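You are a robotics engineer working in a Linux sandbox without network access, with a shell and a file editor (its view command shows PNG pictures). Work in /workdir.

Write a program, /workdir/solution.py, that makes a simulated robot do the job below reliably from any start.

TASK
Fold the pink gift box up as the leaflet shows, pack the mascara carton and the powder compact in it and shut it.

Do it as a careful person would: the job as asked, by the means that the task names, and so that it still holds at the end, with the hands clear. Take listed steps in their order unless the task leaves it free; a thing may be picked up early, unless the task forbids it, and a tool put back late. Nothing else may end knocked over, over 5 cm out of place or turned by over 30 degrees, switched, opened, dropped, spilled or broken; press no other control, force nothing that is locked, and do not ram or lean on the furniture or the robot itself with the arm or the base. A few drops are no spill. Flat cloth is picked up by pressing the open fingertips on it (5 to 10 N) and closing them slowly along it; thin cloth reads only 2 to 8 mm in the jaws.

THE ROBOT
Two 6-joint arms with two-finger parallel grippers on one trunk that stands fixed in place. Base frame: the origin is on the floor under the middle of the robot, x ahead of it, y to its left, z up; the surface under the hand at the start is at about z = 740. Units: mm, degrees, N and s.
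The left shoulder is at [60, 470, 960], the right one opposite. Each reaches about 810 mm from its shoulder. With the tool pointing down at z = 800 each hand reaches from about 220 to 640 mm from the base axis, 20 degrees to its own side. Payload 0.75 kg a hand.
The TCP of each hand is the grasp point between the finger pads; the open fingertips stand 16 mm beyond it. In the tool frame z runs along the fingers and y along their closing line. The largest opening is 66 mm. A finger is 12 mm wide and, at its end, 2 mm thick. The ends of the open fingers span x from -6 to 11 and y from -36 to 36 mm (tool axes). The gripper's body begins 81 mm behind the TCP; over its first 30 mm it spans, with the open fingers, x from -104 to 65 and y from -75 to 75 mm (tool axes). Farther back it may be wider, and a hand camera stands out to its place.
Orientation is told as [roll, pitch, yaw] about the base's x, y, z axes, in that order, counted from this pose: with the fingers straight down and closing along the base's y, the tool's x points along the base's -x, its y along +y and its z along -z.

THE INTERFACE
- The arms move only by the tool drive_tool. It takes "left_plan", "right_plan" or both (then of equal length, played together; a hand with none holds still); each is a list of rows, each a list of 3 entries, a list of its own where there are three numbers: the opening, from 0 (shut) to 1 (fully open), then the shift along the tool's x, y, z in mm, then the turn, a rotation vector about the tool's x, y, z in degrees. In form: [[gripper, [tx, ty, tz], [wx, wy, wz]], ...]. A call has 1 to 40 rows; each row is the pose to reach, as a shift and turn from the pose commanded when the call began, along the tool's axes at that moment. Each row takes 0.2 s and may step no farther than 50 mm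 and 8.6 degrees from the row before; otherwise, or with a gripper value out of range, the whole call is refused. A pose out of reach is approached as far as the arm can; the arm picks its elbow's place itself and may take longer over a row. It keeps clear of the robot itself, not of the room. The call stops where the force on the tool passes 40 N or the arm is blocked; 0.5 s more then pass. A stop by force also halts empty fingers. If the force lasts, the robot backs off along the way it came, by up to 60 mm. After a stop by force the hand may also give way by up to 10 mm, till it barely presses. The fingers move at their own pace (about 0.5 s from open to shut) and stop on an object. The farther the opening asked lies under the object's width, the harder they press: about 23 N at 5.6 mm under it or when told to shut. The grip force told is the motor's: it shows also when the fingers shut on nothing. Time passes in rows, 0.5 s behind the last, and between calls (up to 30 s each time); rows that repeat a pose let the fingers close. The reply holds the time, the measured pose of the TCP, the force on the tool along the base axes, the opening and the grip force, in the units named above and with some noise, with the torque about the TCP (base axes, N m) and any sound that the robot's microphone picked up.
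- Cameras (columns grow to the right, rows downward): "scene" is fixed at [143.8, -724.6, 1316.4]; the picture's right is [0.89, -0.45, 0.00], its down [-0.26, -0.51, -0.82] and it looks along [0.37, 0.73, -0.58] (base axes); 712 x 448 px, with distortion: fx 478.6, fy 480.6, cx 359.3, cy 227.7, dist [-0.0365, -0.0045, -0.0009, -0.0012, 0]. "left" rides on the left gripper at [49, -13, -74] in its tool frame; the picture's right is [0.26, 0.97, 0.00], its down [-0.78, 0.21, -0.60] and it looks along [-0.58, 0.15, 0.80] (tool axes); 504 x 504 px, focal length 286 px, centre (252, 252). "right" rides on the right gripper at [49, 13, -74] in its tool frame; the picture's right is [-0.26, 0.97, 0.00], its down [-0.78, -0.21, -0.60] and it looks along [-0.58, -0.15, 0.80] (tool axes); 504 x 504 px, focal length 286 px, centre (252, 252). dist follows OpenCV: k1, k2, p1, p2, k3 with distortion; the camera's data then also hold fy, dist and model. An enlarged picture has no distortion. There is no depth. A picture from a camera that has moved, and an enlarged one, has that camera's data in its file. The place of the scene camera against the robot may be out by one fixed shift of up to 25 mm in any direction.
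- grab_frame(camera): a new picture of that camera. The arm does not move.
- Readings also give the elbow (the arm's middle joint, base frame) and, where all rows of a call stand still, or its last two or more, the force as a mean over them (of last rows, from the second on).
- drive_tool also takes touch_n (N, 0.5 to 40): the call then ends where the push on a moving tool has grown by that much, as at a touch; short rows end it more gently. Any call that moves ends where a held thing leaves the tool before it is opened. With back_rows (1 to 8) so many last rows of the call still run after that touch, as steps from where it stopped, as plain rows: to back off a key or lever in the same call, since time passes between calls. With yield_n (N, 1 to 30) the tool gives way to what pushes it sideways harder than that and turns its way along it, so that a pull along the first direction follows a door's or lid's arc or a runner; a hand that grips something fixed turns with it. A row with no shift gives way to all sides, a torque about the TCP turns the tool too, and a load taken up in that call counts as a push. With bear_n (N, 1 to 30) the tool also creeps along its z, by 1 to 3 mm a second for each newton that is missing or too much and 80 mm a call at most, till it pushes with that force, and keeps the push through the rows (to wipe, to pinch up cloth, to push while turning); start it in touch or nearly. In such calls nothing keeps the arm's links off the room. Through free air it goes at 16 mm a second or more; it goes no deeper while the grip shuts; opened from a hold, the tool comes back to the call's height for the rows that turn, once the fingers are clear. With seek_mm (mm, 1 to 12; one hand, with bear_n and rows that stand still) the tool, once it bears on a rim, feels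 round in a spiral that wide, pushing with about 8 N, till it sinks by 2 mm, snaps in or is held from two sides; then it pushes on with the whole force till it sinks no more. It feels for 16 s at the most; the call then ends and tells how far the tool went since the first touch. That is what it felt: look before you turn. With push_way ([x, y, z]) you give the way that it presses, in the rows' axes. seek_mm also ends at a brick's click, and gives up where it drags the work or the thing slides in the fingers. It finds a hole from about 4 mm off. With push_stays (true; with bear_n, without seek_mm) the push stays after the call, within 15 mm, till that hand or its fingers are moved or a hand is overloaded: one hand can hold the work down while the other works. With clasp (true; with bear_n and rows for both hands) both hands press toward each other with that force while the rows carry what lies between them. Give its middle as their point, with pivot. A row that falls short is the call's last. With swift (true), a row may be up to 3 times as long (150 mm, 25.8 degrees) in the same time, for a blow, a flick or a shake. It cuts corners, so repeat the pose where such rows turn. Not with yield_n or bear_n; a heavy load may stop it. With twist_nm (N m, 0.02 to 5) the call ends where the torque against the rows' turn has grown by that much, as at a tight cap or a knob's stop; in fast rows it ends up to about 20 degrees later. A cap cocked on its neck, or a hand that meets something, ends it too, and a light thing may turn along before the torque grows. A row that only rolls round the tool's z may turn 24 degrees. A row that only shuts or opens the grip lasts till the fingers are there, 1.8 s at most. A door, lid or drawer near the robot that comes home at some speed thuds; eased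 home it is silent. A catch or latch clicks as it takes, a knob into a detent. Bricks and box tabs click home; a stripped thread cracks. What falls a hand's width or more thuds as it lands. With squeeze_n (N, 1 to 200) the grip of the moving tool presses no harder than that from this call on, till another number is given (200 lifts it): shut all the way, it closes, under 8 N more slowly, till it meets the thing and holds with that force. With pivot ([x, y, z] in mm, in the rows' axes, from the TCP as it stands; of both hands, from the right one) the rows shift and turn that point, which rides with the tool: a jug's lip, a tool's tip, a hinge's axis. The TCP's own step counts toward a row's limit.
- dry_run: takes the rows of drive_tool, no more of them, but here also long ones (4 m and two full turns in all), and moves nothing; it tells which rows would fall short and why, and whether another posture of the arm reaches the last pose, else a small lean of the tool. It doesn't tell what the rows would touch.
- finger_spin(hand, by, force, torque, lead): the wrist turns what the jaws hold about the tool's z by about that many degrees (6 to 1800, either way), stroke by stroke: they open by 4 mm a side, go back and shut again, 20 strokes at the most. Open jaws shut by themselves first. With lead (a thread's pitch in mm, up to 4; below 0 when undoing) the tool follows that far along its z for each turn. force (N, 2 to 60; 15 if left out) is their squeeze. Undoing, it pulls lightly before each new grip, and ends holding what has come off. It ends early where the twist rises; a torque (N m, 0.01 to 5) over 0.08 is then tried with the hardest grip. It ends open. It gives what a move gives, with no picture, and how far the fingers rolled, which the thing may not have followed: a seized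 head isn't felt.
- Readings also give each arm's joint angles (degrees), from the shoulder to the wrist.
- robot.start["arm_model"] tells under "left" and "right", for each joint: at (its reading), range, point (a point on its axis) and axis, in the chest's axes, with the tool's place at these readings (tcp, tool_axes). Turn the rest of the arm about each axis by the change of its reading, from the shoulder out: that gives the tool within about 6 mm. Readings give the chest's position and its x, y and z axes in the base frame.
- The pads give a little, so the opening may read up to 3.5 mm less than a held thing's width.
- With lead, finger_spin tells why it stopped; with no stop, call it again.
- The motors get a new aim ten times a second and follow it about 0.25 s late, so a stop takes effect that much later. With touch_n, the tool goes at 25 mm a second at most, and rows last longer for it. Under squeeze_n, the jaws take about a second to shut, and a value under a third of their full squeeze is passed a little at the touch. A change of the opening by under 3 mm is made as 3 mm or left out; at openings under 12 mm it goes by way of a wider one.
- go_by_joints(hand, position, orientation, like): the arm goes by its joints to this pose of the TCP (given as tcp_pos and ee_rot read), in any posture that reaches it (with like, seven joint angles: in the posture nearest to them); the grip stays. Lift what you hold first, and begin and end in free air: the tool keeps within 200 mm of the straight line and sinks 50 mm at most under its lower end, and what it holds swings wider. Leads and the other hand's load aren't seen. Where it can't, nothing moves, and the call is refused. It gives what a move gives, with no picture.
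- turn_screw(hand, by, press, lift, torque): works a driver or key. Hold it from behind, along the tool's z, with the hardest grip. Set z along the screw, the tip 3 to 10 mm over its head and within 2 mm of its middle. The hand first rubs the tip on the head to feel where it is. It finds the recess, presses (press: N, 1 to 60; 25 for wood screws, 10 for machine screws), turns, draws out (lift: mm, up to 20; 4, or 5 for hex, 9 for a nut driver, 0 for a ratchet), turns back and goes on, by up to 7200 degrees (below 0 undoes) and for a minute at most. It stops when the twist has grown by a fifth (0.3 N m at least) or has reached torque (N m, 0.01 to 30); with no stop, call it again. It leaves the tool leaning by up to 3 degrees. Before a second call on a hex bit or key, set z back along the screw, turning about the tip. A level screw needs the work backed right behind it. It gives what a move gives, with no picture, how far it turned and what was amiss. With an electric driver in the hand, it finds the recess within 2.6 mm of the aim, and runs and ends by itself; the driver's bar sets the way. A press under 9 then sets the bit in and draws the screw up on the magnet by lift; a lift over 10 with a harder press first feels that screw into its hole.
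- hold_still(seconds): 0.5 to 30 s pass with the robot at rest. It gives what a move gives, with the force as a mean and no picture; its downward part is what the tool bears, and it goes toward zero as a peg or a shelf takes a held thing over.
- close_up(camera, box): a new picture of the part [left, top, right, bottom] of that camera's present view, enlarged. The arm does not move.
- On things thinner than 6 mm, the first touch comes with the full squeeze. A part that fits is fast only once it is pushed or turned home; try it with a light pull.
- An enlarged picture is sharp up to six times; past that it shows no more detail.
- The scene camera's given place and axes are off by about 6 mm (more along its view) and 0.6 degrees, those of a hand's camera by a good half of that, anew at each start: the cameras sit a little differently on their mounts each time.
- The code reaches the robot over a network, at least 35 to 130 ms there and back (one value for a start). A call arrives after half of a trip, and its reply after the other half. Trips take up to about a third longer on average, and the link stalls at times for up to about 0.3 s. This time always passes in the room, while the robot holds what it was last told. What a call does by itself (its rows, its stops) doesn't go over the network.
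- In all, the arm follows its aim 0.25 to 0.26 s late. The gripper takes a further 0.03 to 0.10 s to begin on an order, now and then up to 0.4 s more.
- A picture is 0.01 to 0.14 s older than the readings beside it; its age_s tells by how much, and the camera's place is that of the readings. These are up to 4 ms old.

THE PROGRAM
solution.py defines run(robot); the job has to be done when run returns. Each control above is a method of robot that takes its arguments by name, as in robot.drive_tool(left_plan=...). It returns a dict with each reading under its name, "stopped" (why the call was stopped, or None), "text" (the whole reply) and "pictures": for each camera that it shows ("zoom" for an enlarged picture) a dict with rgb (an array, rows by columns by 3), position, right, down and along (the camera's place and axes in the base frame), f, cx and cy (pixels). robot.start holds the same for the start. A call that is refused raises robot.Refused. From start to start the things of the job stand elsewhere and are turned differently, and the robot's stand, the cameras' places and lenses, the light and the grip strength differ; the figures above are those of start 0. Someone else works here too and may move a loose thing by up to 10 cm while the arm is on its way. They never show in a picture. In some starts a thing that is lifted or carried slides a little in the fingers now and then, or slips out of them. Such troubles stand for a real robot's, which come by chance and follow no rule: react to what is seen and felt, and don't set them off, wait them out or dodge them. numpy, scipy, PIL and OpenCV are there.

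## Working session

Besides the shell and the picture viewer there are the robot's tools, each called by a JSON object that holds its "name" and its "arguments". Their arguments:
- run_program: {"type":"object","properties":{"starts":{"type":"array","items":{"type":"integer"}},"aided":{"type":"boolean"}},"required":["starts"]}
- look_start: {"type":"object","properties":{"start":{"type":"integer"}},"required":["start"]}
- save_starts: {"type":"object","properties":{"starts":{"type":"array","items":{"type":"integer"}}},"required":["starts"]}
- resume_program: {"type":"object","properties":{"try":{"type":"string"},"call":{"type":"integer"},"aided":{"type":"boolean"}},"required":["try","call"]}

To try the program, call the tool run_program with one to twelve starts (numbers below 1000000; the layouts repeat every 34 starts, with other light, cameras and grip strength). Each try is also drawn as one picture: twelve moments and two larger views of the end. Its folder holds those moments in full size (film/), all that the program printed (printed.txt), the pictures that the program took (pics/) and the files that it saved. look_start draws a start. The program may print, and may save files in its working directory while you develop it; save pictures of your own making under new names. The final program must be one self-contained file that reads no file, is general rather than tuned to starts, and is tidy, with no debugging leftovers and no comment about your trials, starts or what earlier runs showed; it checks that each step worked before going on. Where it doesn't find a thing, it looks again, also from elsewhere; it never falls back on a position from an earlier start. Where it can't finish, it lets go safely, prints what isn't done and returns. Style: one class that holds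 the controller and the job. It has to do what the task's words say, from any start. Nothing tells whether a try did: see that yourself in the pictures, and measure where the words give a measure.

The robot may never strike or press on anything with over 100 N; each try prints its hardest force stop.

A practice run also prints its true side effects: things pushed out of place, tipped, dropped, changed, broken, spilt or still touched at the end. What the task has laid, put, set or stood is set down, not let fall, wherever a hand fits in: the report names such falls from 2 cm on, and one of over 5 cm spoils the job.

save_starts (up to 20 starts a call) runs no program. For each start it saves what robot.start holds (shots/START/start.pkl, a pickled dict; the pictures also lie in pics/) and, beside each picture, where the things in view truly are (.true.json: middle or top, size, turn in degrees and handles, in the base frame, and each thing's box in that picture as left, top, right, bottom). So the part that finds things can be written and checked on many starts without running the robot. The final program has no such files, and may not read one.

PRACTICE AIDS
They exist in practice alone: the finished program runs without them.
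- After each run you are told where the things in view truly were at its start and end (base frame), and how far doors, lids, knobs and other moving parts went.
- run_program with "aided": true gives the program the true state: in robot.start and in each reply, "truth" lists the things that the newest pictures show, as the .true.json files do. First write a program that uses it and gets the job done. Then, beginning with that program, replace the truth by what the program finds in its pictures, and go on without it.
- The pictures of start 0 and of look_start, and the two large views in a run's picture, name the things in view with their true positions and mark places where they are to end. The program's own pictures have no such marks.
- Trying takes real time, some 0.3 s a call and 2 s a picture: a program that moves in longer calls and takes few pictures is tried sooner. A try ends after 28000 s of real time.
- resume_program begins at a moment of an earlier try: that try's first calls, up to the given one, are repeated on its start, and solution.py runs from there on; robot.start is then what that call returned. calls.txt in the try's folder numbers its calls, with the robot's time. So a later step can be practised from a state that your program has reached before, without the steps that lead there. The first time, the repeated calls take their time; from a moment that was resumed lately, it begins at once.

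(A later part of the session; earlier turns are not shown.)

View /workdir/pics/m.png

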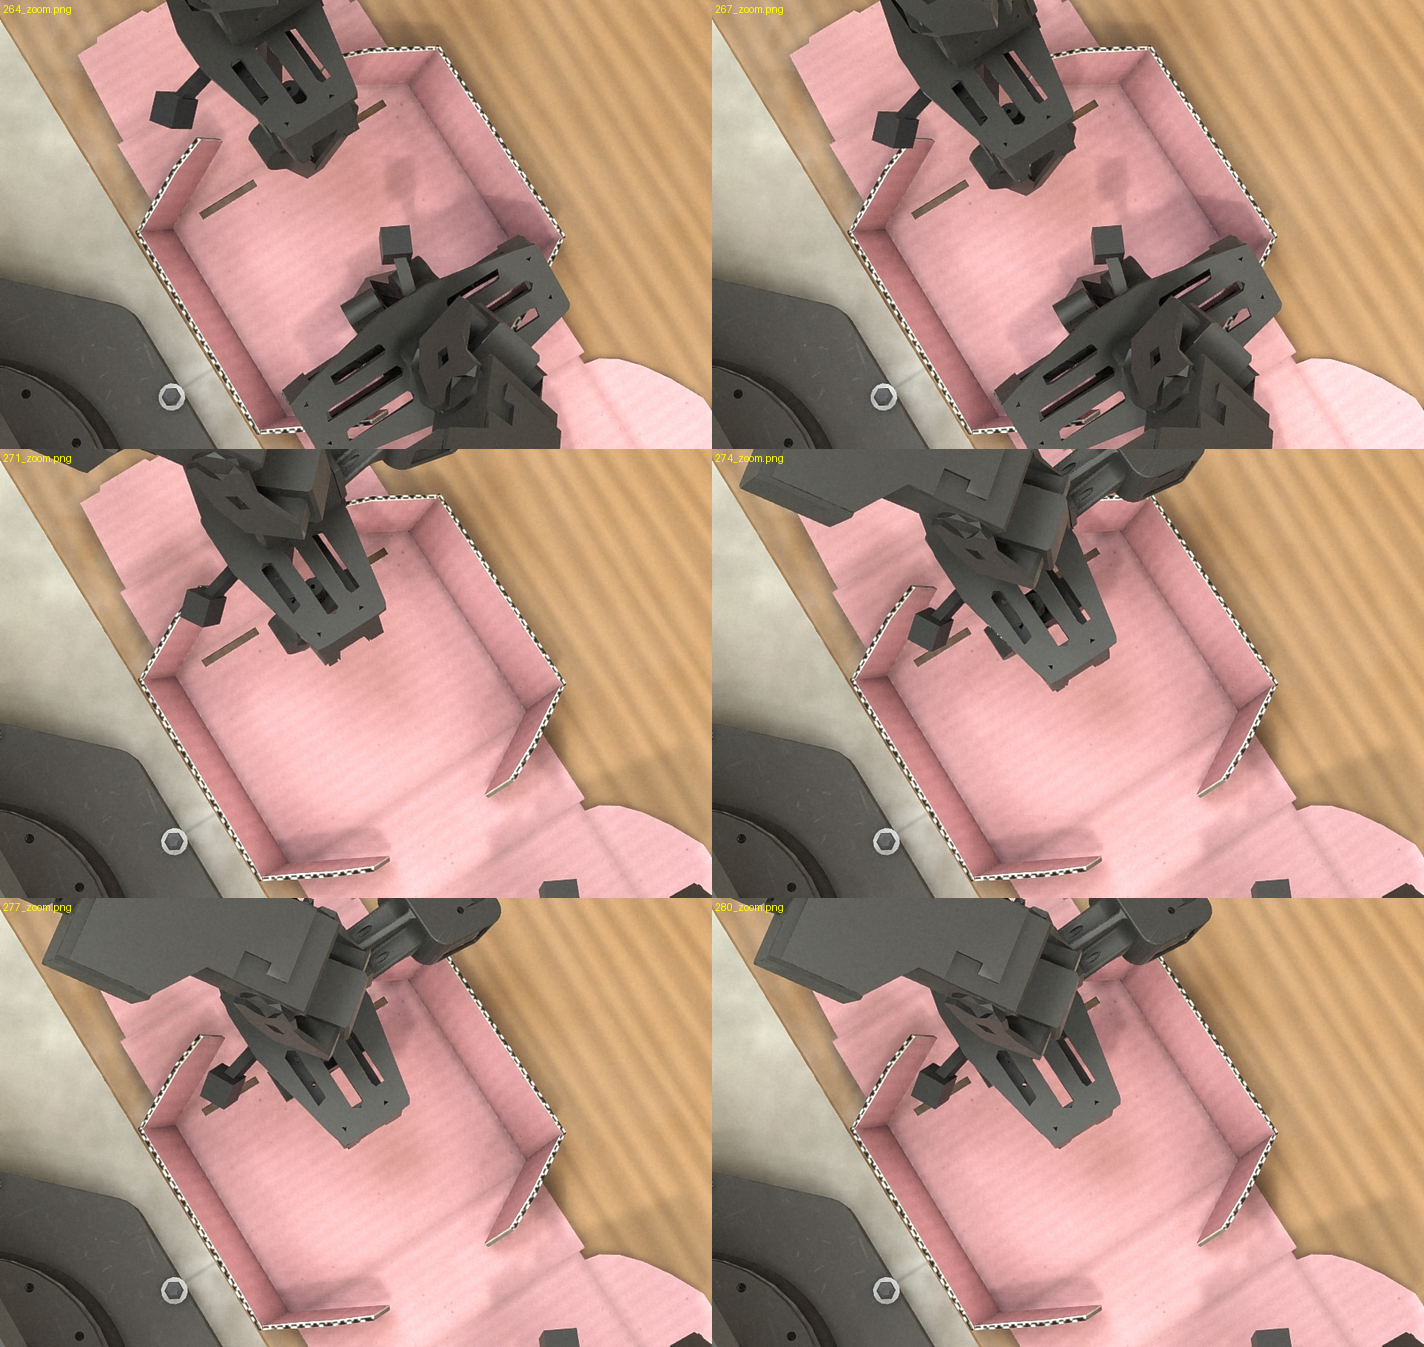

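```bash
cd /workdir; ls; ls src dev runs; wc -l src/* dev/*.py; cat src/00_head.py src/05_box.py src/06_panels.py src/10_geom.py
```

```text
dev
geo.py
mont.py
ov.py
pics
rect.py
runs
shots
solution.py
src
start0
dev:
__pycache__
a1.py
a2.py
a3.py
a4.py
a5.py
a6.py
a7.py
a8.py
cal.pkl
clear.py
harness.py
kin.py
p1.py
p2.py
plan.py
t1.py
t2.py
t3.py
t4.py
vis0.py

runs:
003_start11
004_start11
005_start11
005_start14
005_start31
006_start31
007_start31
008_start31
009_start31
010_start31
011_start31
012_start31
013_start31
014_start31
015_start31
016_start31
017_start31
018_start31
019_start31
020_start31
021_start31
022_start31
023_start31
024_start31
025_start31
026_start31
027_start31
028_start31

src:
00_head.py
05_box.py
06_panels.py
10_geom.py
20_ctrl.py
30_calib.py
35_survey.py
40_fold.py
   28 src/00_head.py
   12 src/05_box.py
   19 src/06_panels.py
  137 src/10_geom.py
  146 src/20_ctrl.py
  126 src/30_calib.py
   37 src/35_survey.py
  152 src/40_fold.py
   12 dev/a1.py
   21 dev/a2.py
   16 dev/a3.py
   42 dev/a4.py
   31 dev/a5.py
   38 dev/a6.py
   33 dev/a7.py
   15 dev/a8.py
   25 dev/clear.py
   59 dev/harness.py
   41 dev/kin.py
   12 dev/p1.py
    7 dev/p2.py
   34 dev/plan.py
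   23 dev/t1.py
   16 dev/t2.py
   26 dev/t3.py
   27 dev/t4.py
   48 dev/vis0.py
 1183 total
"""Folds the pink gift box as its leaflet shows, packs the mascara carton and the compact, and shuts it.

Units are mm, degrees and N. Poses are 4 x 4 matrices. The box frame has its origin on the table under
the middle of the box's floor, x toward the right side wall, y toward the lid and z up.
"""
import re
from types import SimpleNamespace

import cv2
import numpy as np
from scipy.optimize import least_squares
from scipy.spatial.transform import Rotation

X, Y, Z = np.eye(3)
DOWN = np.diag([-1.0, 1.0, -1.0])
HANDS = ("left", "right")
SIDE = {"left": 1, "right": -1}
TABLE = 740.0

# The arm: its six driven joints among the seven that are read, and its gripper.
JOINTS = [0, 1, 3, 4, 5, 6]
OPEN = 66.0
TIP = np.array([3.3, 0.0, 16.0])
FINGER_EDGES = np.array([[(13.8, 44.1, -10.0), (8.5, 33.5, 16.0)],
                         [(8.5, 33.0, 16.0), (-1.8, 33.0, 16.0)],
                         [(-1.8, 33.0, 16.0), (-11.4, 35.3, -15.9)]])
STIFFNESS = np.array([3.0, 4.2, 4.6, 1.2, 3.0, 0.3])  # N m per degree

# The blank, lying flat: the right half of its outline, and the slot in that half of the floor.
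BOARD = 3.0
HALF_OUTLINE = [(0, -181.4), (27.7, -181.4), (29.3, -184.4), (60.5, -184.4), (62, -181.4), (75.7, -181.4),
                (78.9, -122), (82.9, -122), (82.9, -72), (81.5, -66.5), (81.5, -63.3), (84.6, -63.3),
                (84.6, -122.9), (124.6, -122.9), (134.5, -103), (134.5, -63.3), (136.4, -63.3), (136.4, 63.3),
                (134.5, 63.3), (134.5, 103), (124.6, 122.9), (84.6, 122.9), (84.6, 63.6), (81.4, 63.6),
                (81.4, 121.7), (77.3, 121.7), (77.3, 127.5), (85, 129.1), (95, 135.2), (105, 146.2),
                (114.7, 161.6), (123.3, 178), (123.3, 218.6), (77.1, 236.5), (77.1, 243.5), (71.8, 243.5),
                (60, 290), (0, 290)]
OUTLINE = np.array(HALF_OUTLINE + [(-x, y) for x, y in HALF_OUTLINE[-2:0:-1]])
SLOT = np.array([(26.2, -62), (26.2, -57.5), (62.8, -57.5), (62.8, -62)])


# Its panels: the panel each hangs on, a point on the crease, the way from there to the free edge, and the outline.
SIDE_SHAPE = [(81.5, -63.3), (136.4, -63.3), (136.4, 63.3), (81.5, 63.3)]
EAR_SHAPE = [(84.6, 63.3), (134.5, 63.3), (134.5, 103), (124.6, 122.9), (84.6, 122.9)]
WING_SHAPE = [(76.8, 127.5), (85, 129.1), (95, 135.2), (105, 146.2), (123.3, 178), (123.3, 218.6), (76.8, 236.5)]
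PANELS = {
    "floor": (None, (0, 0), (0, 1), [(-81.5, -66.6), (81.5, -66.6), (81.5, 66.6), (-81.5, 66.6)]),
    "front wall": ("floor", (0, -66.6), (0, -1), [(-82.9, -121.6), (82.9, -121.6), (82.9, -66.6), (-82.9, -66.6)]),
    "wall top": ("front wall", (0, -121.6), (0, -1), [(-78.6, -128.4), (78.6, -128.4), (78.9, -121.6), (-78.9, -121.6)]),
    "inner wall": ("wall top", (0, -128.4), (0, -1), [(-75.7, -181.4), (75.7, -181.4), (78.6, -128.4), (-78.6, -128.4)]),
    "back wall": ("floor", (0, 66.6), (0, 1), [(-81.4, 66.6), (81.4, 66.6), (81.4, 121.5), (-81.4, 121.5)]),
    "lid": ("back wall", (0, 121.5), (0, 1), [(-76.8, 121.5), (76.8, 121.5), (76.8, 244.5), (-76.8, 244.5)]),
    "flap": ("lid", (0, 244.5), (0, 1), [(-71.8, 244.5), (71.8, 244.5), (60, 290), (-60, 290)]),
}
for name, sign in (("near", 1), ("far", -1)):
    PANELS[f"{name} side"] = ("floor", (sign * 81.5, 0), (sign, 0), np.multiply(SIDE_SHAPE, (sign, 1)))
    PANELS[f"{name} front ear"] = (f"{name} side", (0, -63.3), (0, -1), np.multiply(EAR_SHAPE, (sign, -1)))
    PANELS[f"{name} back ear"] = (f"{name} side", (0, 63.3), (0, 1), np.multiply(EAR_SHAPE, (sign, 1)))
    PANELS[f"{name} wing"] = ("lid", (sign * 76.8, 0), (sign, 0), np.multiply(WING_SHAPE, (sign, 1)))

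def unit(v):
    return np.asarray(v, float) / np.linalg.norm(v)


def turn(axis, degrees):
    return Rotation.from_rotvec(unit(axis) * np.radians(degrees)).as_matrix()


def pose(position=(0, 0, 0), rotation=np.eye(3)):
    matrix = np.eye(4)
    matrix[:3, :3], matrix[:3, 3] = rotation, position
    return matrix


def inverse(matrix):
    return pose(-matrix[:3, :3].T @ matrix[:3, 3], matrix[:3, :3].T)


def carry(matrix, points):
    return np.asarray(points, float) @ matrix[:3, :3].T + matrix[:3, 3]


def rotation_vector(matrix):
    return Rotation.from_matrix(matrix[:3, :3]).as_rotvec(degrees=True)


def nudge(shift_and_turn):
    return pose(shift_and_turn[:3], Rotation.from_rotvec(shift_and_turn[3:6], degrees=True).as_matrix())


def about(point, axis, degrees):
    rotation = turn(axis, degrees)
    return pose(np.asarray(point, float) - rotation @ point, rotation)


def placed(point, rotation, part=TIP):
    """The tool pose that has this rotation and puts the given part of the tool on the point."""
    return pose(np.asarray(point, float) - rotation @ part, rotation)


def blend(first, last, share, part=TIP):
    rotation = first[:3, :3] @ Rotation.from_rotvec(share * rotation_vector(inverse(first) @ last),
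                                                    degrees=True).as_matrix()
    return placed((1 - share) * carry(first, part) + share * carry(last, part), rotation, part)


def on_table(x, y, yaw):
    return pose((x, y, TABLE), turn(Z, yaw))


def heading(matrix):
    return np.degrees(np.arctan2(matrix[1, 0], matrix[0, 0]))


def wrapped(degrees):
    return (degrees + 180) % 360 - 180


def softened(errors, scale):
    """Errors shrunk beyond the scale, so that a least-squares fit isn't led by stray ones."""
    return errors / (1 + (errors / scale) ** 2) ** 0.3


def make_chain(model, chest):
    axes = np.array([unit(model["axis"][j]) for j in JOINTS])
    cross = np.array([np.cross(np.eye(3), axis) for axis in axes])
    tool = pose(np.add(model["tcp"], chest), Rotation.from_matrix(np.transpose(model["tool_axes"])).as_matrix())
    return SimpleNamespace(at=np.array(model["at"])[JOINTS], range=np.array(model["range"])[JOINTS], axes=axes,
                           points=np.array(model["point"])[JOINTS] + chest, cross=cross, tool=tool)


def forward(chain, joints):
    """The tool's pose, and a point on each joint's axis with that axis."""
    angles = np.radians(joints - chain.at)[:, None, None]
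    turns = np.eye(3) + np.sin(angles) * chain.cross + (1 - np.cos(angles)) * (chain.cross @ chain.cross)
    rotation, shift, points, axes = np.eye(3), np.zeros(3), np.empty((6, 3)), np.empty((6, 3))
    for j in range(6):
        points[j], axes[j] = rotation @ chain.points[j] + shift, rotation @ chain.axes[j]
        rotation = rotation @ turns[j]
        shift = points[j] - rotation @ chain.points[j]
    return pose(shift, rotation) @ chain.tool, points, axes


def solve(chain, target, joints):
    """Joint angles near the given ones that reach the target, and by how much they miss it."""
    for _ in range(40):
        tool, points, axes = forward(chain, joints)
        error = np.r_[target[:3, 3] - tool[:3, 3], 3 * rotation_vector(target[:3, :3] @ tool[:3, :3].T)]
        if np.linalg.norm(error) < 0.02:
            break
        jacobian = np.vstack([np.radians(np.cross(axes, tool[:3, 3] - points).T), 3 * axes.T])
        step = np.linalg.solve(jacobian.T @ jacobian + 0.01 * np.eye(6), jacobian.T @ error)
        joints = np.clip(joints + step / max(1, np.abs(step).max() / 20), *chain.range.T)
    return joints, np.linalg.norm(error)


def camera_pose(picture):
    axes = np.transpose([picture["right"], picture["down"], picture["along"]])
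    return pose(picture["position"], Rotation.from_matrix(axes).as_matrix())


def project(picture, camera, points):
    """Pixel places of room points; those behind the camera come out far outside the picture."""
    local = carry(inverse(camera), points)
    depth = np.maximum(local[..., 2], 1.0)
    x, y = local[..., 0] / depth, local[..., 1] / depth
    if "dist" in picture:
        k1, k2, p1, p2, k3 = picture["dist"]
        r = np.minimum(x * x + y * y, 1.5)
        scale = 1 + r * (k1 + r * (k2 + r * k3))
        x, y = x * scale + 2 * p1 * x * y + p2 * (r + 2 * x * x), y * scale + p1 * (r + 2 * y * y) + 2 * p2 * x * y
    return np.stack([picture["f"] * x + picture["cx"] - 0.5,
                     picture.get("fy", picture["f"]) * y + picture["cy"] - 0.5], -1)


def sample(image, pixels):
    pixels = np.clip(pixels, -9, 9999).astype(np.float32)
    return cv2.remap(image, pixels[..., 0], pixels[..., 1], cv2.INTER_LINEAR,
                     borderMode=cv2.BORDER_CONSTANT, borderValue=(np.nan,) * 4)



def folded(name, angles):
    """Takes points of a panel from the flat blank to their places in the box frame."""
    parent, crease, outward, _ = PANELS[name]
    if parent is None:
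        return np.eye(4)
    return folded(parent, angles) @ about((*crease, BOARD / 2), np.cross((*outward, 0), Z), angles[name])


def finger_points(opening):
    """Points along the long edges of both fingers, in the tool's axes."""
    back = np.arange(0, 80, 2.0)
    thickness = np.interp(back, (0, 30, 50, 76), (1.5, 13, 21, 27))
    return np.concatenate([np.column_stack([x, side * (opening / 2 + y), TIP[2] - back]) for side in (1, -1)
                           for x in (-1.8 - 0.3 * back, 8.5 + 0.23 * back) for y in (0.07 * back, thickness)])
```

```bash
cd /workdir; cat src/20_ctrl.py src/40_fold.py; cat solution.py
```

```text
class GiftBoxJob:
    """The controller of both arms and the job that they do."""

    class Stuck(Exception):
        """A step can't be completed."""

    def __init__(self, robot):
        self.robot = robot
        self.reply = robot.start
        self.arms = {}
        for hand in HANDS:
            chain = make_chain(robot.start["arm_model"][hand], robot.start["chest position"])
            mount = inverse(self.read_pose(hand)) @ camera_pose(robot.start["pictures"][hand])
            self.arms[hand] = SimpleNamespace(
                chain=chain, mount=mount, offsets=np.zeros(6), shift=np.zeros(3), command=self.read_pose(hand),
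                aim=None, joints=chain.at, sliding=np.zeros(6), trim=np.zeros(6), strain=np.zeros(6), opening=OPEN, push=np.zeros(3))

    # ---------------------------------------------------------------- where the hands are

    def read_pose(self, hand):
        rotation = Rotation.from_euler("xyz", self.reply[f"{hand}_ee_rot"], degrees=True).as_matrix()
        return pose(self.reply[f"{hand}_tcp_pos"], rotation @ DOWN)

    def read_joints(self, hand):
        rough = np.array(self.reply[f"{hand}_joint angles"])[JOINTS]
        return solve(self.arms[hand].chain, self.read_pose(hand), rough)[0]

    def tool_at(self, hand, joints):
        arm = self.arms[hand]
        return pose(arm.shift) @ forward(arm.chain, joints + arm.offsets)[0]

    def tool(self, hand):
        """The tool's pose in the room, from the readings and the arm's calibration."""
        return self.tool_at(hand, self.read_joints(hand))

    def joints_for(self, hand, target, near):
        arm = self.arms[hand]
        joints, miss = solve(arm.chain, pose(-arm.shift) @ target, near + arm.offsets)
        return joints - arm.offsets, miss

    # ---------------------------------------------------------------- moving

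    def anchor(self, hand):
        """Gives the arm an absolute command in free air, so that later relative rows can be reckoned from it."""
        arm = self.arms[hand]
        arm.joints = self.read_joints(hand)
        arm.command = forward(arm.chain, arm.joints + self.lead(arm, arm.joints))[0]
        angles = Rotation.from_matrix(arm.command[:3, :3] @ DOWN).as_euler("xyz", degrees=True)
        self.reply = self.robot.go_by_joints(hand=hand, position=arm.command[:3, 3].tolist(),
                                             orientation=angles.tolist())
        arm.aim = self.tool_at(hand, arm.joints)

    @staticmethod
    def lead(arm, joints):
        """How far each joint's command has to lie ahead of the joint, for its sag and its friction."""
        points = forward(arm.chain, joints)[1]
        reach = np.linalg.norm((points[4] - points[1])[:2]) / 100
        sag = np.array([0, 0.3 - 0.38 * reach, -0.3, 0, 0, 0])
        friction = np.array([0.2, 0.3 + 0.18 * reach, 0.45, 0.2, 0.26, 0.22])
        return sag + friction * arm.sliding + arm.trim

    def row(self, hand, start, target, opening, push):
        """One row for drive_tool that brings the tool to the target, relative to the command `start`."""
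        arm = self.arms[hand]
        joints, miss = self.joints_for(hand, target, arm.joints)
        if miss > 3:
            raise self.Stuck(f"the {hand} hand can't reach {np.round(target[:3, 3])}")
        tool, points, axes = forward(arm.chain, joints)
        strain = np.cross(axes, carry(tool, TIP) - points) @ push / 1000 / STIFFNESS
        step = joints + strain - arm.joints - arm.strain
        arm.sliding = arm.sliding + (np.sign(step) - arm.sliding) * np.minimum(1, np.abs(step) / 0.08)
        arm.joints, arm.strain, arm.aim, arm.opening, arm.push = joints, strain, target, opening, push
        command = forward(arm.chain, joints + strain + self.lead(arm, joints))[0]
        change = inverse(arm.command) @ command
        excess = max(np.linalg.norm(change[:3, 3]) / 49, np.linalg.norm(rotation_vector(change)) / 8.4)
        arm.command = blend(arm.command, command, 1 / excess, np.zeros(3)) if excess > 1 else command
        relative = inverse(start) @ arm.command
        return [float(np.clip(opening / OPEN, 0, 1)), relative[:3, 3].tolist(), rotation_vector(relative).tolist()]

    def play(self, paths, **options):
        """Plays lists of (pose, opening, push), one for each hand, together; a short list waits at its end."""
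        first, length = 0, max(len(path) for path in paths.values())
        while first < length:
            plans, last = {}, min(first + 40, length)
            for hand, path in paths.items():
                start = self.arms[hand].command
                plans[f"{hand}_plan"] = [self.row(hand, start, *path[min(k, len(path) - 1)]) for k in range(first, last)]
            self.reply = self.robot.drive_tool(**plans, **options)
            if self.reply["stopped"]:
                for hand in paths:
                    self.adopt(hand)
                if "left the tool" not in self.reply["stopped"]:
                    return False
                last = first + int(re.search(r"row (\d+)", self.reply["stopped"])[1])
            first = last
        return True

    def adopt(self, hand):
        """After a stop the robot takes the measured pose as its command."""
        arm = self.arms[hand]
        arm.command, arm.joints, arm.aim = self.read_pose(hand), self.read_joints(hand), self.tool(hand)
        arm.strain, arm.push = np.zeros(6), np.zeros(3)

    def path(self, hand, poses, step=25.0, opening=None, push=(0, 0, 0)):
        """Rows through the poses, with the fingertips on straight lines, in steps of at most `step` mm."""
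        arm = self.arms[hand]
        opening = arm.opening if opening is None else opening
        rows, last = [], arm.aim
        for target in poses:
            distance = np.linalg.norm(carry(target, TIP) - carry(last, TIP))
            angle = np.linalg.norm(rotation_vector(inverse(last) @ target))
            count = max(1, int(np.ceil(max(distance / step, angle / min(6.0, step)) - 0.01)))
            rows += [(blend(last, target, k / count), opening, push) for k in range(1, count + 1)]
            last = target
        return rows

    def reaches(self, hand, target, near=None):
        """The joint angles for a pose that the arm reaches with some room to spare, else None."""
        arm = self.arms[hand]
        joints, miss = self.joints_for(hand, target, arm.joints if near is None else near)
        _, points, _ = forward(arm.chain, joints + arm.offsets)
        room = np.minimum(joints - arm.chain.range[:, 0], arm.chain.range[:, 1] - joints).min()
        stretched = np.linalg.norm(points[4] - points[1]) > 592
        return joints if miss < 0.5 and room > 4 and not stretched and abs(joints[4]) > 10 else None

    def swing(self, hand, target, opening=None):
        """Rows that take the tool to the target through free air, joint by joint."""
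        arm = self.arms[hand]
        joints = self.reaches(hand, target)
        if joints is None:
            raise self.Stuck(f"the {hand} hand can't reach {np.round(target[:3, 3])}")
        poses = [self.tool_at(hand, arm.joints + share * (joints - arm.joints)) for share in np.linspace(0.25, 1, 4)]
        return self.path(hand, poses, 35.0, opening)

    def move(self, hand, *poses, step=25.0, opening=None, push=(0, 0, 0), **options):
        return self.play({hand: self.path(hand, poses, step, opening, push)}, **options)

    def grip(self, hand, opening, **options):
        arm = self.arms[hand]
        return self.play({hand: [(arm.aim, opening, arm.push)] * 3}, **options)

    def error(self, hand, part=TIP):
        """How far a part of the tool is from where it is meant to be."""
        return carry(self.tool(hand), part) - carry(self.arms[hand].aim, part)


    # ---------------------------------------------------------------- poses at the box

    def put(self, point, stance, finger=0.0):
        """The tool pose with the fingertips on a point of the box frame.

        The stance is the heading of the hand's camera side, the lean toward that side, and the lean to the left
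        of it. `finger` picks a place to the left of the middle between the fingertips."""
        local = self.box[:3, :3] @ turn(Z, stance[0]) @ turn(Y, stance[1]) @ turn(X, -stance[2])
        rotation = np.column_stack([local[:, 0], np.cross(local[:, 0], local[:, 2]), -local[:, 2]])
        return placed(carry(self.box, point) - finger * local[:, 1], rotation)

    def against(self, name, angles, spot, stance, opening, finger=0.0, gap=0.0):
        """The tool pose that touches a panel's outer face near a spot, when the panels have these angles."""
        fold = folded(name, {**self.angles, **angles})
        target = self.put(carry(fold, (*spot, 0)), stance, finger)
        points = carry(inverse(self.box @ fold) @ target, finger_points(opening))
        shape = np.array(PANELS[name][3])
        over = ((points[:, :2] > shape.min(0)) & (points[:, :2] < shape.max(0))).all(1)
        if finger:
            over &= np.linalg.norm(points - (*spot, 0), axis=1) < opening
        return pose(-(points[over, 2].max() + gap) * (self.box @ fold)[:3, 2]) @ target

    def way(self, *direction):
        return self.box[:3, :3] @ direction

    def go(self, hand, target, opening, clearance=75.0):
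        """Rises clear of the box, goes over the target and comes down to it."""
        arm = self.arms[hand]

        def over(place):
            lowest = carry(place, finger_points(max(opening, arm.opening)))[:, 2].min()
            return pose(max(0.0, TABLE + clearance - lowest) * Z) @ place
        self.move(hand, over(arm.aim), step=15)
        self.play({hand: self.swing(hand, over(target), opening)})
        self.move(hand, target, step=15)

    def hold(self, hand, spot, stance, opening=20.0, force=18.0):
        """Presses a spot of the blank down on the table."""
        target = self.put((*spot, BOARD + 5 * abs(np.sin(np.radians(stance[1])))), stance)
        self.go(hand, pose(8 * Z) @ target, opening)
        self.play({hand: self.path(hand, [target], 3) + [(target, opening, -share * force * Z) for share in (0.5, 1)]})

    def leave(self, hand):
        self.move(hand, pose(10 * Z) @ self.arms[hand].aim, step=4)

    def finger_at(self, hand, stance, finger):
        """Where in the box frame the place is that `put` would have set on its point."""
        return carry(inverse(self.box) @ self.tool(hand) @ inverse(self.put((0, 0, 0), stance, finger)) @ self.box,
                     (0, 0, 0))

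    def upright(self, hand, outward, tilt):
        """The stance, and the finger, that sets the inner face of an open finger against an edge facing outward."""
        facing = np.degrees(np.arctan2(outward[1], outward[0]))
        toward_shoulder = inverse(self.box)[:2, :2] @ (-1, SIDE[hand])
        sign = 1 if np.cross(toward_shoulder, outward[:2]) > 0 else -1
        if abs(outward[0]) > 0.7:
            sign = -sign
        return (facing - 90 * sign, 0, sign * tilt), sign * OPEN / 2

    def lift(self, hand, hinge, spot, angle=40.0, force=8.0):
        """Raises a flat panel by the friction of a finger that pushes against its free edge, so that it stays ajar."""
        outward, crease = (np.array([*PANELS[hinge][k], 0]) for k in (2, 1))
        edge, inward = np.array([*spot, 0]), -self.way(*outward)
        stance, finger = self.upright(hand, outward, 5)
        at = lambda point: self.put(point, stance, finger)
        height = lambda: self.finger_at(hand, stance, finger)[2]
        self.go(hand, at(edge + 5 * outward + 6 * Z), OPEN)
        rows = self.path(hand, [at(edge + 5 * outward)], 3)
        self.play({hand: rows + [(rows[-1][0], OPEN, -3 * Z)]})
        table = height()
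        self.play({hand: [(at(edge + away * outward + table * Z), OPEN, -2 * Z) for away in (3, 1, -1)]})
        for down in (2, 4, 6):
            self.play({hand: [(at(edge - outward + table * Z), OPEN, 3 * inward - down * Z)]})
            print('   low', self.finger_at(hand, stance, finger) - edge - table * Z)
            if height() < table + 1:
                break
        self.play({hand: [(at(edge - outward + table * Z), OPEN, force * inward)]})
        folds = [folded(hinge, {**self.angles, hinge: raised}) for raised in np.linspace(0, angle, 9)[1:]]
        self.play({hand: [(at(carry(fold, edge)), OPEN, -force * self.way(*(fold[:3, :3] @ outward))) for fold in folds]})
        self.move(hand, at(carry(folds[-1], edge + 8 * outward)), at(edge + 10 * outward + 25 * Z), step=6)

    def push_over(self, hand, hinge, spot, angle, wait):
        """Hooks a finger behind a panel that stands ajar, bends it to the angle and lets the crease take a set."""
        outward = np.array([*PANELS[hinge][2], 0])
        edge, first = np.array([*spot, 0]), self.angles[hinge]
        stance, finger = self.upright(hand, outward, 10)
        rows = []
        for raised in np.linspace(first, angle, int((angle - first) / 5) + 2):
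            fold = folded(hinge, {**self.angles, hinge: raised})
            along = fold[:3, :3] @ outward
            below = unit(-Z - 0.25 * outward) if raised < 76 else -along
            tip = carry(fold, edge) + 11 * below
            tip = tip - below * min(0, tip[2] - 0.5) / below[2] if tip[2] < 0.5 else tip
            rows.append((self.put(tip, stance, finger), OPEN, -np.interp(raised, (30, 60), (6, 0)) * self.way(*along)))
        self.go(hand, pose(self.way(*(8 * outward))) @ rows[0][0], OPEN, 30)
        self.move(hand, rows[0][0], step=3)
        self.play({hand: rows})
        self.report(hand, 'over')
        self.reply = self.robot.hold_still(seconds=wait)
        self.move(hand, *[row[0] for row in rows[:-16:-3]], step=12)
        self.report(hand, 'done')

    def fold_ear(self, hand, name, stance, angle):
        sign, end = np.sign(PANELS[name][3][0])
        arc = [self.against(name, {name: turned}, (sign * 104, end * 110), stance, 0.0)
               for turned in np.linspace(self.angles[name] - 15, angle, 20)]
        self.go(hand, arc[0], 0.0)
        self.move(hand, *arc, step=8)
        self.report(hand, 'over')
        self.reply = self.robot.hold_still(seconds=5)
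        self.move(hand, *arc[:6:-1], step=10)
        self.report(hand, 'done')

    def raise_front(self, hand):
        hook = lambda v, z, tilt: self.put((0, v, z), (0, 0, -tilt), -25)
        self.go(hand, hook(-186, 1.5, 38), 50.0, 30)
        self.move(hand, *[hook(v, z, 38) for v, z in ((-173, 1.5), (-167, 25), (-156, 45), (-140, 52))], step=6)
        self.move(hand, *[hook(-66.6 - 46 * np.cos(np.radians(a)) - 1.5, 46 * np.sin(np.radians(a)), np.interp(a, (45, 92), (38, 28))) for a in range(45, 95, 7)], step=6)
        self.report(hand, 'wall up')
        self.reply = self.robot.hold_still(seconds=4)
        self.move(hand, hook(-90, 42, 30), hook(-112, 32, 35), hook(-150, 60, 35), hook(-185, 100, 35), step=12)
        self.report(hand, 'let go')

    def roll_front(self, hand, lean=82, radius=45):
        """Rolls the inner wall over the front ears and pinches its tabs into the slots."""
        def row(wall, curl, tilt, opening=None):
            angles = {**self.angles, "front wall": wall, "wall top": 0.7 * curl - 0.2 * max(0, curl - 90) * 2, "inner wall": 0.3 * curl + 0.4 * max(0, curl - 90)}
            tip = carry(folded("inner wall", angles), (0, -121.6 - radius, -1))
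            if opening is None:
                slope = np.radians(wall)
                opening = (tip[1] + 69 + tip[2] / np.tan(slope)) / (np.cos(np.radians(tilt)) + np.sin(np.radians(tilt)) / np.tan(slope))
                opening = float(np.clip(opening, 14, OPEN))
            return self.put(tip, (0, 0, -tilt), opening / 2), opening, 0 * Z

        curl = self.angles["wall top"] + self.angles["inner wall"]
        self.move(hand, row(35, curl, 45, 14)[0], opening=14, step=15)
        self.play({hand: [row(wall, np.interp(wall, (50, lean), (curl, 35)), np.interp(wall, (40, lean), (45, 30)), 14) for wall in np.linspace(38, lean, 12)]})
        self.report(hand, 'up again')
        for part in (range(40, 75, 6), range(76, 107, 6)):
            self.play({hand: [row(lean, curl, 25) for curl in part]})
            self.report(hand, 'over'); self.zoom(self.box[:3, 3])
        self.mark('over')
        other = HANDS[hand == 'left']
        self.move(other, pose(90 * Z) @ self.arms[other].aim, self.put((0, 150, 90), (-90, -25, 0)), step=12)
        for part in (range(110, 131, 5), range(135, 156, 5), range(160, 176, 5)):
            self.play({hand: [row(np.interp(curl, (106, 150), (lean, 89)), curl, np.interp(curl, (106, 170), (25, 0))) for curl in part]})
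            self.report(hand, 'down'); self.zoom(self.box[:3, 3])
        self.grip(hand, 0.0)
        self.report(hand, 'pinched'); self.zoom(self.box[:3, 3])
        self.grip(hand, 26.0)
        self.report(hand, 'open')
import sys; sys.path.insert(0,'/workdir/dev')
from harness import *
def run(robot):
    j=Dev.resume(robot,'/workdir/runs/023_start31/mark_a.pkl')
    j.push_over('right','far side',(-136.4,50),143,5); j.go('right',j.put((60,60,90),(-90,0,0)),66); j.mark('far')
    j.drag('left',12,30)
    j.lift('right','near side',(136.4,50)); j.report('right','lifted')
    j.push_over('right','near side',(136.4,50),137,5); j.mark('near')
    for n in('far','near'): j.fold_ear('right',n+' back ear',(-90,-22,0),110)
    j.mark('back')
    j.go('right',j.put((0,120,90),(-90,-22,0)),0)
    j.drag('left',-8,35)
    j.leave('left'); j.go('left',j.put((0,-120,90),(90,-22,0)),0)
    j.hold('right',(0,25),(-90,-25,0),0,22); j.report('right','hold')
    for n in('far','near'): j.fold_ear('left',n+' front ear',(90,-25,0),115)
    j.mark('ears')
    j.lift('left','wall top',(0,-181.4),62); j.report('left','lifted'); j.zoom(j.box[:3,3])
    j.raise_front('left')
    j.mark('wall')
    j.roll_front('left')
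    j.mark('rolled')
```

```bash
cd /workdir; cat src/30_calib.py src/35_survey.py; cat dev/harness.py
```

```text
    # ---------------------------------------------------------------- seeing

    def shoot(self, camera):
        """A new picture, with the camera's pose in the room as far as it is known."""
        picture = dict(self.robot.grab_frame(camera=camera)["pictures"][camera])
        if camera in HANDS:
            picture["joints"] = self.read_joints(camera)
            picture["pose"] = self.tool(camera) @ self.arms[camera].mount
        else:
            picture["pose"] = camera_pose(picture)
        return picture

    @staticmethod
    def edge_offsets(image, pixels, normals, radius, width=0.75):
        """Where, along each normal, the image falls most steeply: offsets in pixels and the height of the fall."""
        gap = int(round(8 * width))
        steps = np.arange(-radius - width, radius + width + 0.01, 0.25)
        profile = sample(image, pixels[:, None] + normals[:, None] * steps[None, :, None])
        fall = profile[:, :-gap] - profile[:, gap:]
        steps = (steps[:-gap] + steps[gap:]) / 2
        whole = np.isfinite(fall).all(1) if radius < 5 else np.isfinite(fall).any(1)
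        fall = np.nan_to_num(fall)
        best = (fall * np.exp(-0.5 * (steps / (1.5 * radius)) ** 2)).argmax(1)
        height = fall[np.arange(len(best)), best]
        weights = np.clip(fall - 0.6 * height[:, None], 0, None) * (np.abs(steps - steps[best][:, None]) < 2) + 1e-9
        inside = (best > 0) & (best < len(steps) - 1)
        return (weights * steps).sum(1) / weights.sum(1), height * (whole & inside)

    @staticmethod
    def picture_normals(picture, camera, points, tangents, outward):
        pixels = project(picture, camera, points)
        along = project(picture, camera, points + tangents) - pixels
        normals = along[:, ::-1] * (1, -1) / (np.linalg.norm(along, axis=1, keepdims=True) + 1e-9)
        return pixels, normals * np.sign(((project(picture, camera, points + outward) - pixels) * normals).sum(1))[:, None]

    def fit_mount(self, hand, pictures):
        """Finds how the hand's camera sits on its mount from the edges of the open fingers."""
        arm = self.arms[hand]
        image = -np.max([p["rgb"][..., 0] for p in pictures], axis=0).astype(np.float32)
        image = -np.log(30 - cv2.GaussianBlur(image, (0, 0), 0.7))
        points, tangents, outward = [], [], []
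        for mirror in ((1, 1, 1), (1, -1, 1)):
            for (a, b), away in zip(FINGER_EDGES * mirror, (X, Z, -X)):
                points += [a + share * (b - a) for share in np.linspace(0.15, 0.85, 14)]
                tangents += [unit(b - a)] * 14
                outward += [away] * 14
        points, tangents, outward = np.array(points), np.array(tangents), np.array(outward)
        change = np.zeros(6)
        for radius in (24, 12, 6, 3):
            pixels, normals = self.picture_normals(pictures[0], arm.mount @ nudge(change), points, tangents, outward)
            offsets, height = self.edge_offsets(image if radius > 3 else -np.exp(-image), pixels, normals, radius, 1.0)
            found, good = pixels + normals * offsets[:, None], height > 0.15

            def misfit(x):
                error = ((project(pictures[0], arm.mount @ nudge(x), points) - found) * normals).sum(1)
                return np.r_[softened(error[good], radius / 6), x[:3] / 8, x[3:] * 3]
            change = least_squares(misfit, change).x
        error = np.median(np.abs(misfit(change)))
        arm.mount = arm.mount @ nudge(change)
        return error

    @staticmethod
    def outline_points(spacing=3.0):
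        """Points along the flat blank's cut edges, with their tangents and outward directions."""
        points, tangents = [], []
        for polygon in (OUTLINE, SLOT, SLOT[::-1] * (-1, 1)):
            for a, b in zip(polygon, np.roll(polygon, -1, 0)):
                count = int(np.linalg.norm(b - a) / spacing)
                points += [(*(a + (b - a) * (k + 0.5) / count), BOARD) for k in range(count)]
                tangents += [(*unit(b - a), 0)] * count
        return np.array(points), np.array(tangents), np.cross(tangents, Z)

    @staticmethod
    def colour_maps(picture):
        """How pink and how blue each pixel is; the robot's own dark parts are blanked out."""
        smooth = cv2.GaussianBlur(picture["rgb"].astype(np.float32), (0, 0), 0.7)
        logs = np.log(smooth + 8)
        pink, blue = logs[..., 0] + logs[..., 2] - 2 * logs[..., 1], smooth[..., 2].copy()
        dark = (smooth[..., 0] < 0.42 * np.percentile(smooth[..., 0], 85)).astype(np.uint8)
        dark = cv2.dilate(cv2.morphologyEx(dark, cv2.MORPH_OPEN, np.ones((11, 11))), np.ones((7, 7))) > 0
        pink[dark], blue[dark] = np.nan, np.nan
        return pink, blue

    def match_blank(self, picture, box, radii=(35, 25, 15, 9, 6, 4, 3, 2.5)):
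        """Moves the camera's pose till the flat blank's outline lies on the picture; returns the edges found."""
        points, tangents, outward = self.outline_points()
        pink, blue = self.colour_maps(picture)
        camera = inverse(box) @ picture["pose"]
        for radius in radii:
            pixels, normals = self.picture_normals(picture, camera, points, tangents, outward)
            offsets, height = (self.edge_offsets(pink, pixels, normals, radius, 1.0) if radius > 5 else
                               self.edge_offsets(blue, pixels, normals, radius))
            good = height > (0.15 if radius > 5 else 14)
            if good.sum() < 60:
                return None
            edges = SimpleNamespace(points=points[good], normals=normals[good], picture=picture,
                                    found=(pixels + normals * offsets[:, None])[good])
            fit = least_squares(lambda x: np.r_[self.edge_misfit(edges, camera @ nudge(x)), x * 0.05], np.zeros(6),
                                loss="cauchy", f_scale=radius / 6)
            camera = camera @ nudge(fit.x)
        edges.camera = camera
        return edges if (np.abs(self.edge_misfit(edges, camera)) < 0.8).mean() > 0.7 else None

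    @staticmethod
    def edge_misfit(edges, camera):
        return ((project(edges.picture, camera, edges.points) - edges.found) * edges.normals).sum(1)

    def fit_arms(self, views):
        """Fits the arms' joint offsets and base shifts, and the blank's place, to the hands' views of the blank."""
        guess, mounts = self.box, {hand: self.arms[hand].mount for hand in HANDS}
        spread = np.r_[50, 50, 10, np.tile([1, 0.5, 0.5, 3, 3, 3, 1.5, 1, 1.5, 0.3, 0.3, 0.3, 0.3, 0.3, 0.3], 2)]

        def misfit(x, scale):
            for k, hand in enumerate(HANDS):
                arm, part = self.arms[hand], x[3 + 15 * k:18 + 15 * k]
                arm.offsets, arm.shift = part[:6], part[6:9]
                arm.mount = pose(TIP) @ nudge(part[9:]) @ pose(-TIP) @ mounts[hand]
            self.box = guess @ nudge(np.r_[x[:2], 0, 0, 0, x[2]])
            errors = [self.edge_misfit(edges, inverse(self.box) @ self.tool_at(hand, edges.picture["joints"])
                                       @ self.arms[hand].mount) for hand, edges in views]
            return np.r_[0.5 * softened(np.concatenate(errors), scale), x / spread]
        x = np.r_[0, 0, 0, np.concatenate([np.r_[self.arms[h].offsets, self.arms[h].shift, [0] * 6] for h in HANDS])]
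        for scale in (10.0, 0.8):
            x = least_squares(misfit, x, x_scale=spread, max_nfev=12, args=(scale,)).x
        return 2 * np.median(np.abs(misfit(x, 10.0)))

    def viewpoint(self, hand, target, yaw, lean, distance):
        """The tool pose whose camera sees the target above the fingertips; the tool leans toward its shoulder."""
        rotation = turn(X, -SIDE[hand] * lean[0]) @ turn(Y, lean[1]) @ turn(Z, yaw) @ DOWN
        mount = self.arms[hand].mount
        sight = unit(mount[:3, :3] @ (0, -0.35, 1))
        return placed(target, rotation, mount[:3, 3] + distance * sight)

    def rest(self, hand):
        return placed((300, SIDE[hand] * 330, 930), DOWN)

    def calibrate(self):
        """Shows the flat blank to each hand's camera from several sides and fits the arms to what they see."""
        views = []
        for hand in HANDS:
            side = SIDE[hand]
            pictures = []
            for place, yaw, lean, distance in (((0, 40), 0, (10, 0), 330), ((0, 30), -70, (15, 10), 270),
                                               ((20, -20), -30, (35, -15), 250), ((-30, 0), 20, (0, 15), 250),
                                               ((0, -20), 75, (25, 0), 270)):
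                target = self.box[:3, 3] + (place[0], side * place[1], 0)
                for extra in range(0, 45, 5):
                    view = self.viewpoint(hand, target, side * yaw, np.add(lean, (extra, -extra / 2)), distance)
                    if self.reaches(hand, view) is not None:
                        self.play({hand: self.swing(hand, view)})
                        pictures.append(self.shoot(hand))
                        break
            self.play({hand: self.swing(hand, self.rest(hand))})
            self.fit_mount(hand, pictures)
            for picture in pictures:
                picture["pose"] = self.tool_at(hand, picture["joints"]) @ self.arms[hand].mount
                edges = self.match_blank(picture, self.box)
                if edges:
                    views.append((hand, edges))
        print(len(views), self.fit_arms(views))
        for hand in HANDS:
            self.arms[hand].aim = self.tool_at(hand, self.arms[hand].joints)

"""Practice only: joins src/*.py, and adds checkpoints and logging."""
import glob,pickle,os,sys,json,time,copy
def source(): return ''.join(open(f).read() for f in sorted(glob.glob('/workdir/src/*.py')))
exec(compile(source(),'job','exec'),globals())
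np.set_printoptions(precision=1,suppress=True,linewidth=200)
T0=time.time()
class Counted:
    def __init__(s,robot,n=0): s._r=robot; s.n=n; s.start=robot.start; s.Refused=robot.Refused; s.truth={}; s.note(robot.start)
    def note(s,r):
        for t in r.get('truth') or []: s.truth[t['name']]=dict(t,n=s.n)
    def __getattr__(s,a):
        def f(**kw):
            s.n+=1; r=getattr(s._r,a)(**kw); s.note(r)
            open('text.txt','a').write(f"#{s.n} {a} {r.get('text')}\n")
            if r.get('stopped'): print('STOP',s.n,r['stopped']); assert 'force' not in r['stopped']
            for k in r:
                if 'sound' in k or 'heard' in k: print('SOUND',s.n,k,r[k])
            return r
        return f
class Dev(GiftBoxJob):
    def mark(s,name):
        print('== mark',name,'call',s.robot.n,'t',s.reply['t'],'real %.0f'%(time.time()-T0),flush=True)
        d={k:v for k,v in s.__dict__.items() if k!='robot'}; d['_n']=s.robot.n
        pickle.dump(d,open(f'mark_{name}.pkl','wb'))
    @classmethod
    def resume(cls,robot,path):
        d=pickle.load(open(path,'rb')); s=cls.__new__(cls); s.robot=Counted(robot,d.pop('_n')); s.__dict__.update(d); return s
    def play(s,paths,**o):
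        ok=super().play(paths,**o)
        with open('lag.pkl','ab') as f:
            for h in paths:
                a=s.arms[h]; pickle.dump(dict(n=s.robot.n,h=h,qc=solve(a.chain,a.command,a.joints)[0],qd=a.joints,qm=s.read_joints(h),sl=a.sliding,push=a.push,F=s.reply[h+'_contact_force'],T=s.reply[h+'_torque']),f)
        return ok
    def true_box(s):
        t=s.robot.truth['pink gift box']; return on_table(*t['centre'][:2],t['yaw'])
    def truth(s,cam='scene'):
        if cam: s.robot.grab_frame(camera=cam)
        T=s.robot.truth; b=T['pink gift box']
        return ' '.join('%s=%.1f'%(''.join(w[0] for w in k.split()[3:]) if len(k.split())>4 else k.split()[3],t['now']) for k,t in sorted(T.items()) if 'now' in t and t['n']==s.robot.n and abs(t['now'])>0.45)+' box %s %s tilt %s'%(b['centre'],b['yaw'],b.get('tilt'))
    def zoom(s,point,size=260):
        p=s.robot.start['pictures'].get('scene') if not hasattr(s,'_sc') else s._sc
        u,v=project(p,camera_pose(p),np.array(point,float)); w=size*p['f']/np.linalg.norm(p['position']-point)
        return s.robot.close_up(camera='scene',box=[int(max(0,u-w*.8)),int(max(0,v-w/2)),int(min(712,u+w*.8)),int(min(448,v+w/2))])
    def say(s,hand,txt='',part=TIP):
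        print(s.robot.n,hand,txt,'tip',carry(inverse(s.box)@s.tool(hand),part),'err',s.box[:3,:3].T@s.error(hand,part),'F',s.box[:3,:3].T@s.reply[hand+'_contact_force'],'w',s.reply[hand+'_width'],flush=True)
    def sync(s):
        """box pose and angles from the truth"""
        T=s.robot.truth
        if not hasattr(s,'angles'): s.angles={k:0.0 for k in PANELS}
        b=s.true_box(); n=1 if b[0,0]<0 else -1
        s.box=s.off@b@np.diag([n,1,1,1.])
        for k,t in T.items():
            if 'now' in t:
                k=k[14:].replace('lid ','').replace('right','near' if n>0 else 'far').replace('left','far' if n>0 else 'near'); s.angles[k]=t['now']
    def report(s,hand,txt):
        s.say(hand,txt); print('     ',s.truth(),flush=True); s.sync()
    def drag(s,hand,dx,dy):
        a=s.arms[hand]; d=np.array([dx,dy,0.]); s.move(hand,pose(d*1.03)@a.aim,step=6,push=-12*Z+6*unit(d))
        s.move(hand,pose(s.error(hand)*(1,1,0))@a.aim,push=-25*Z); s.report(hand,'dragged')
```

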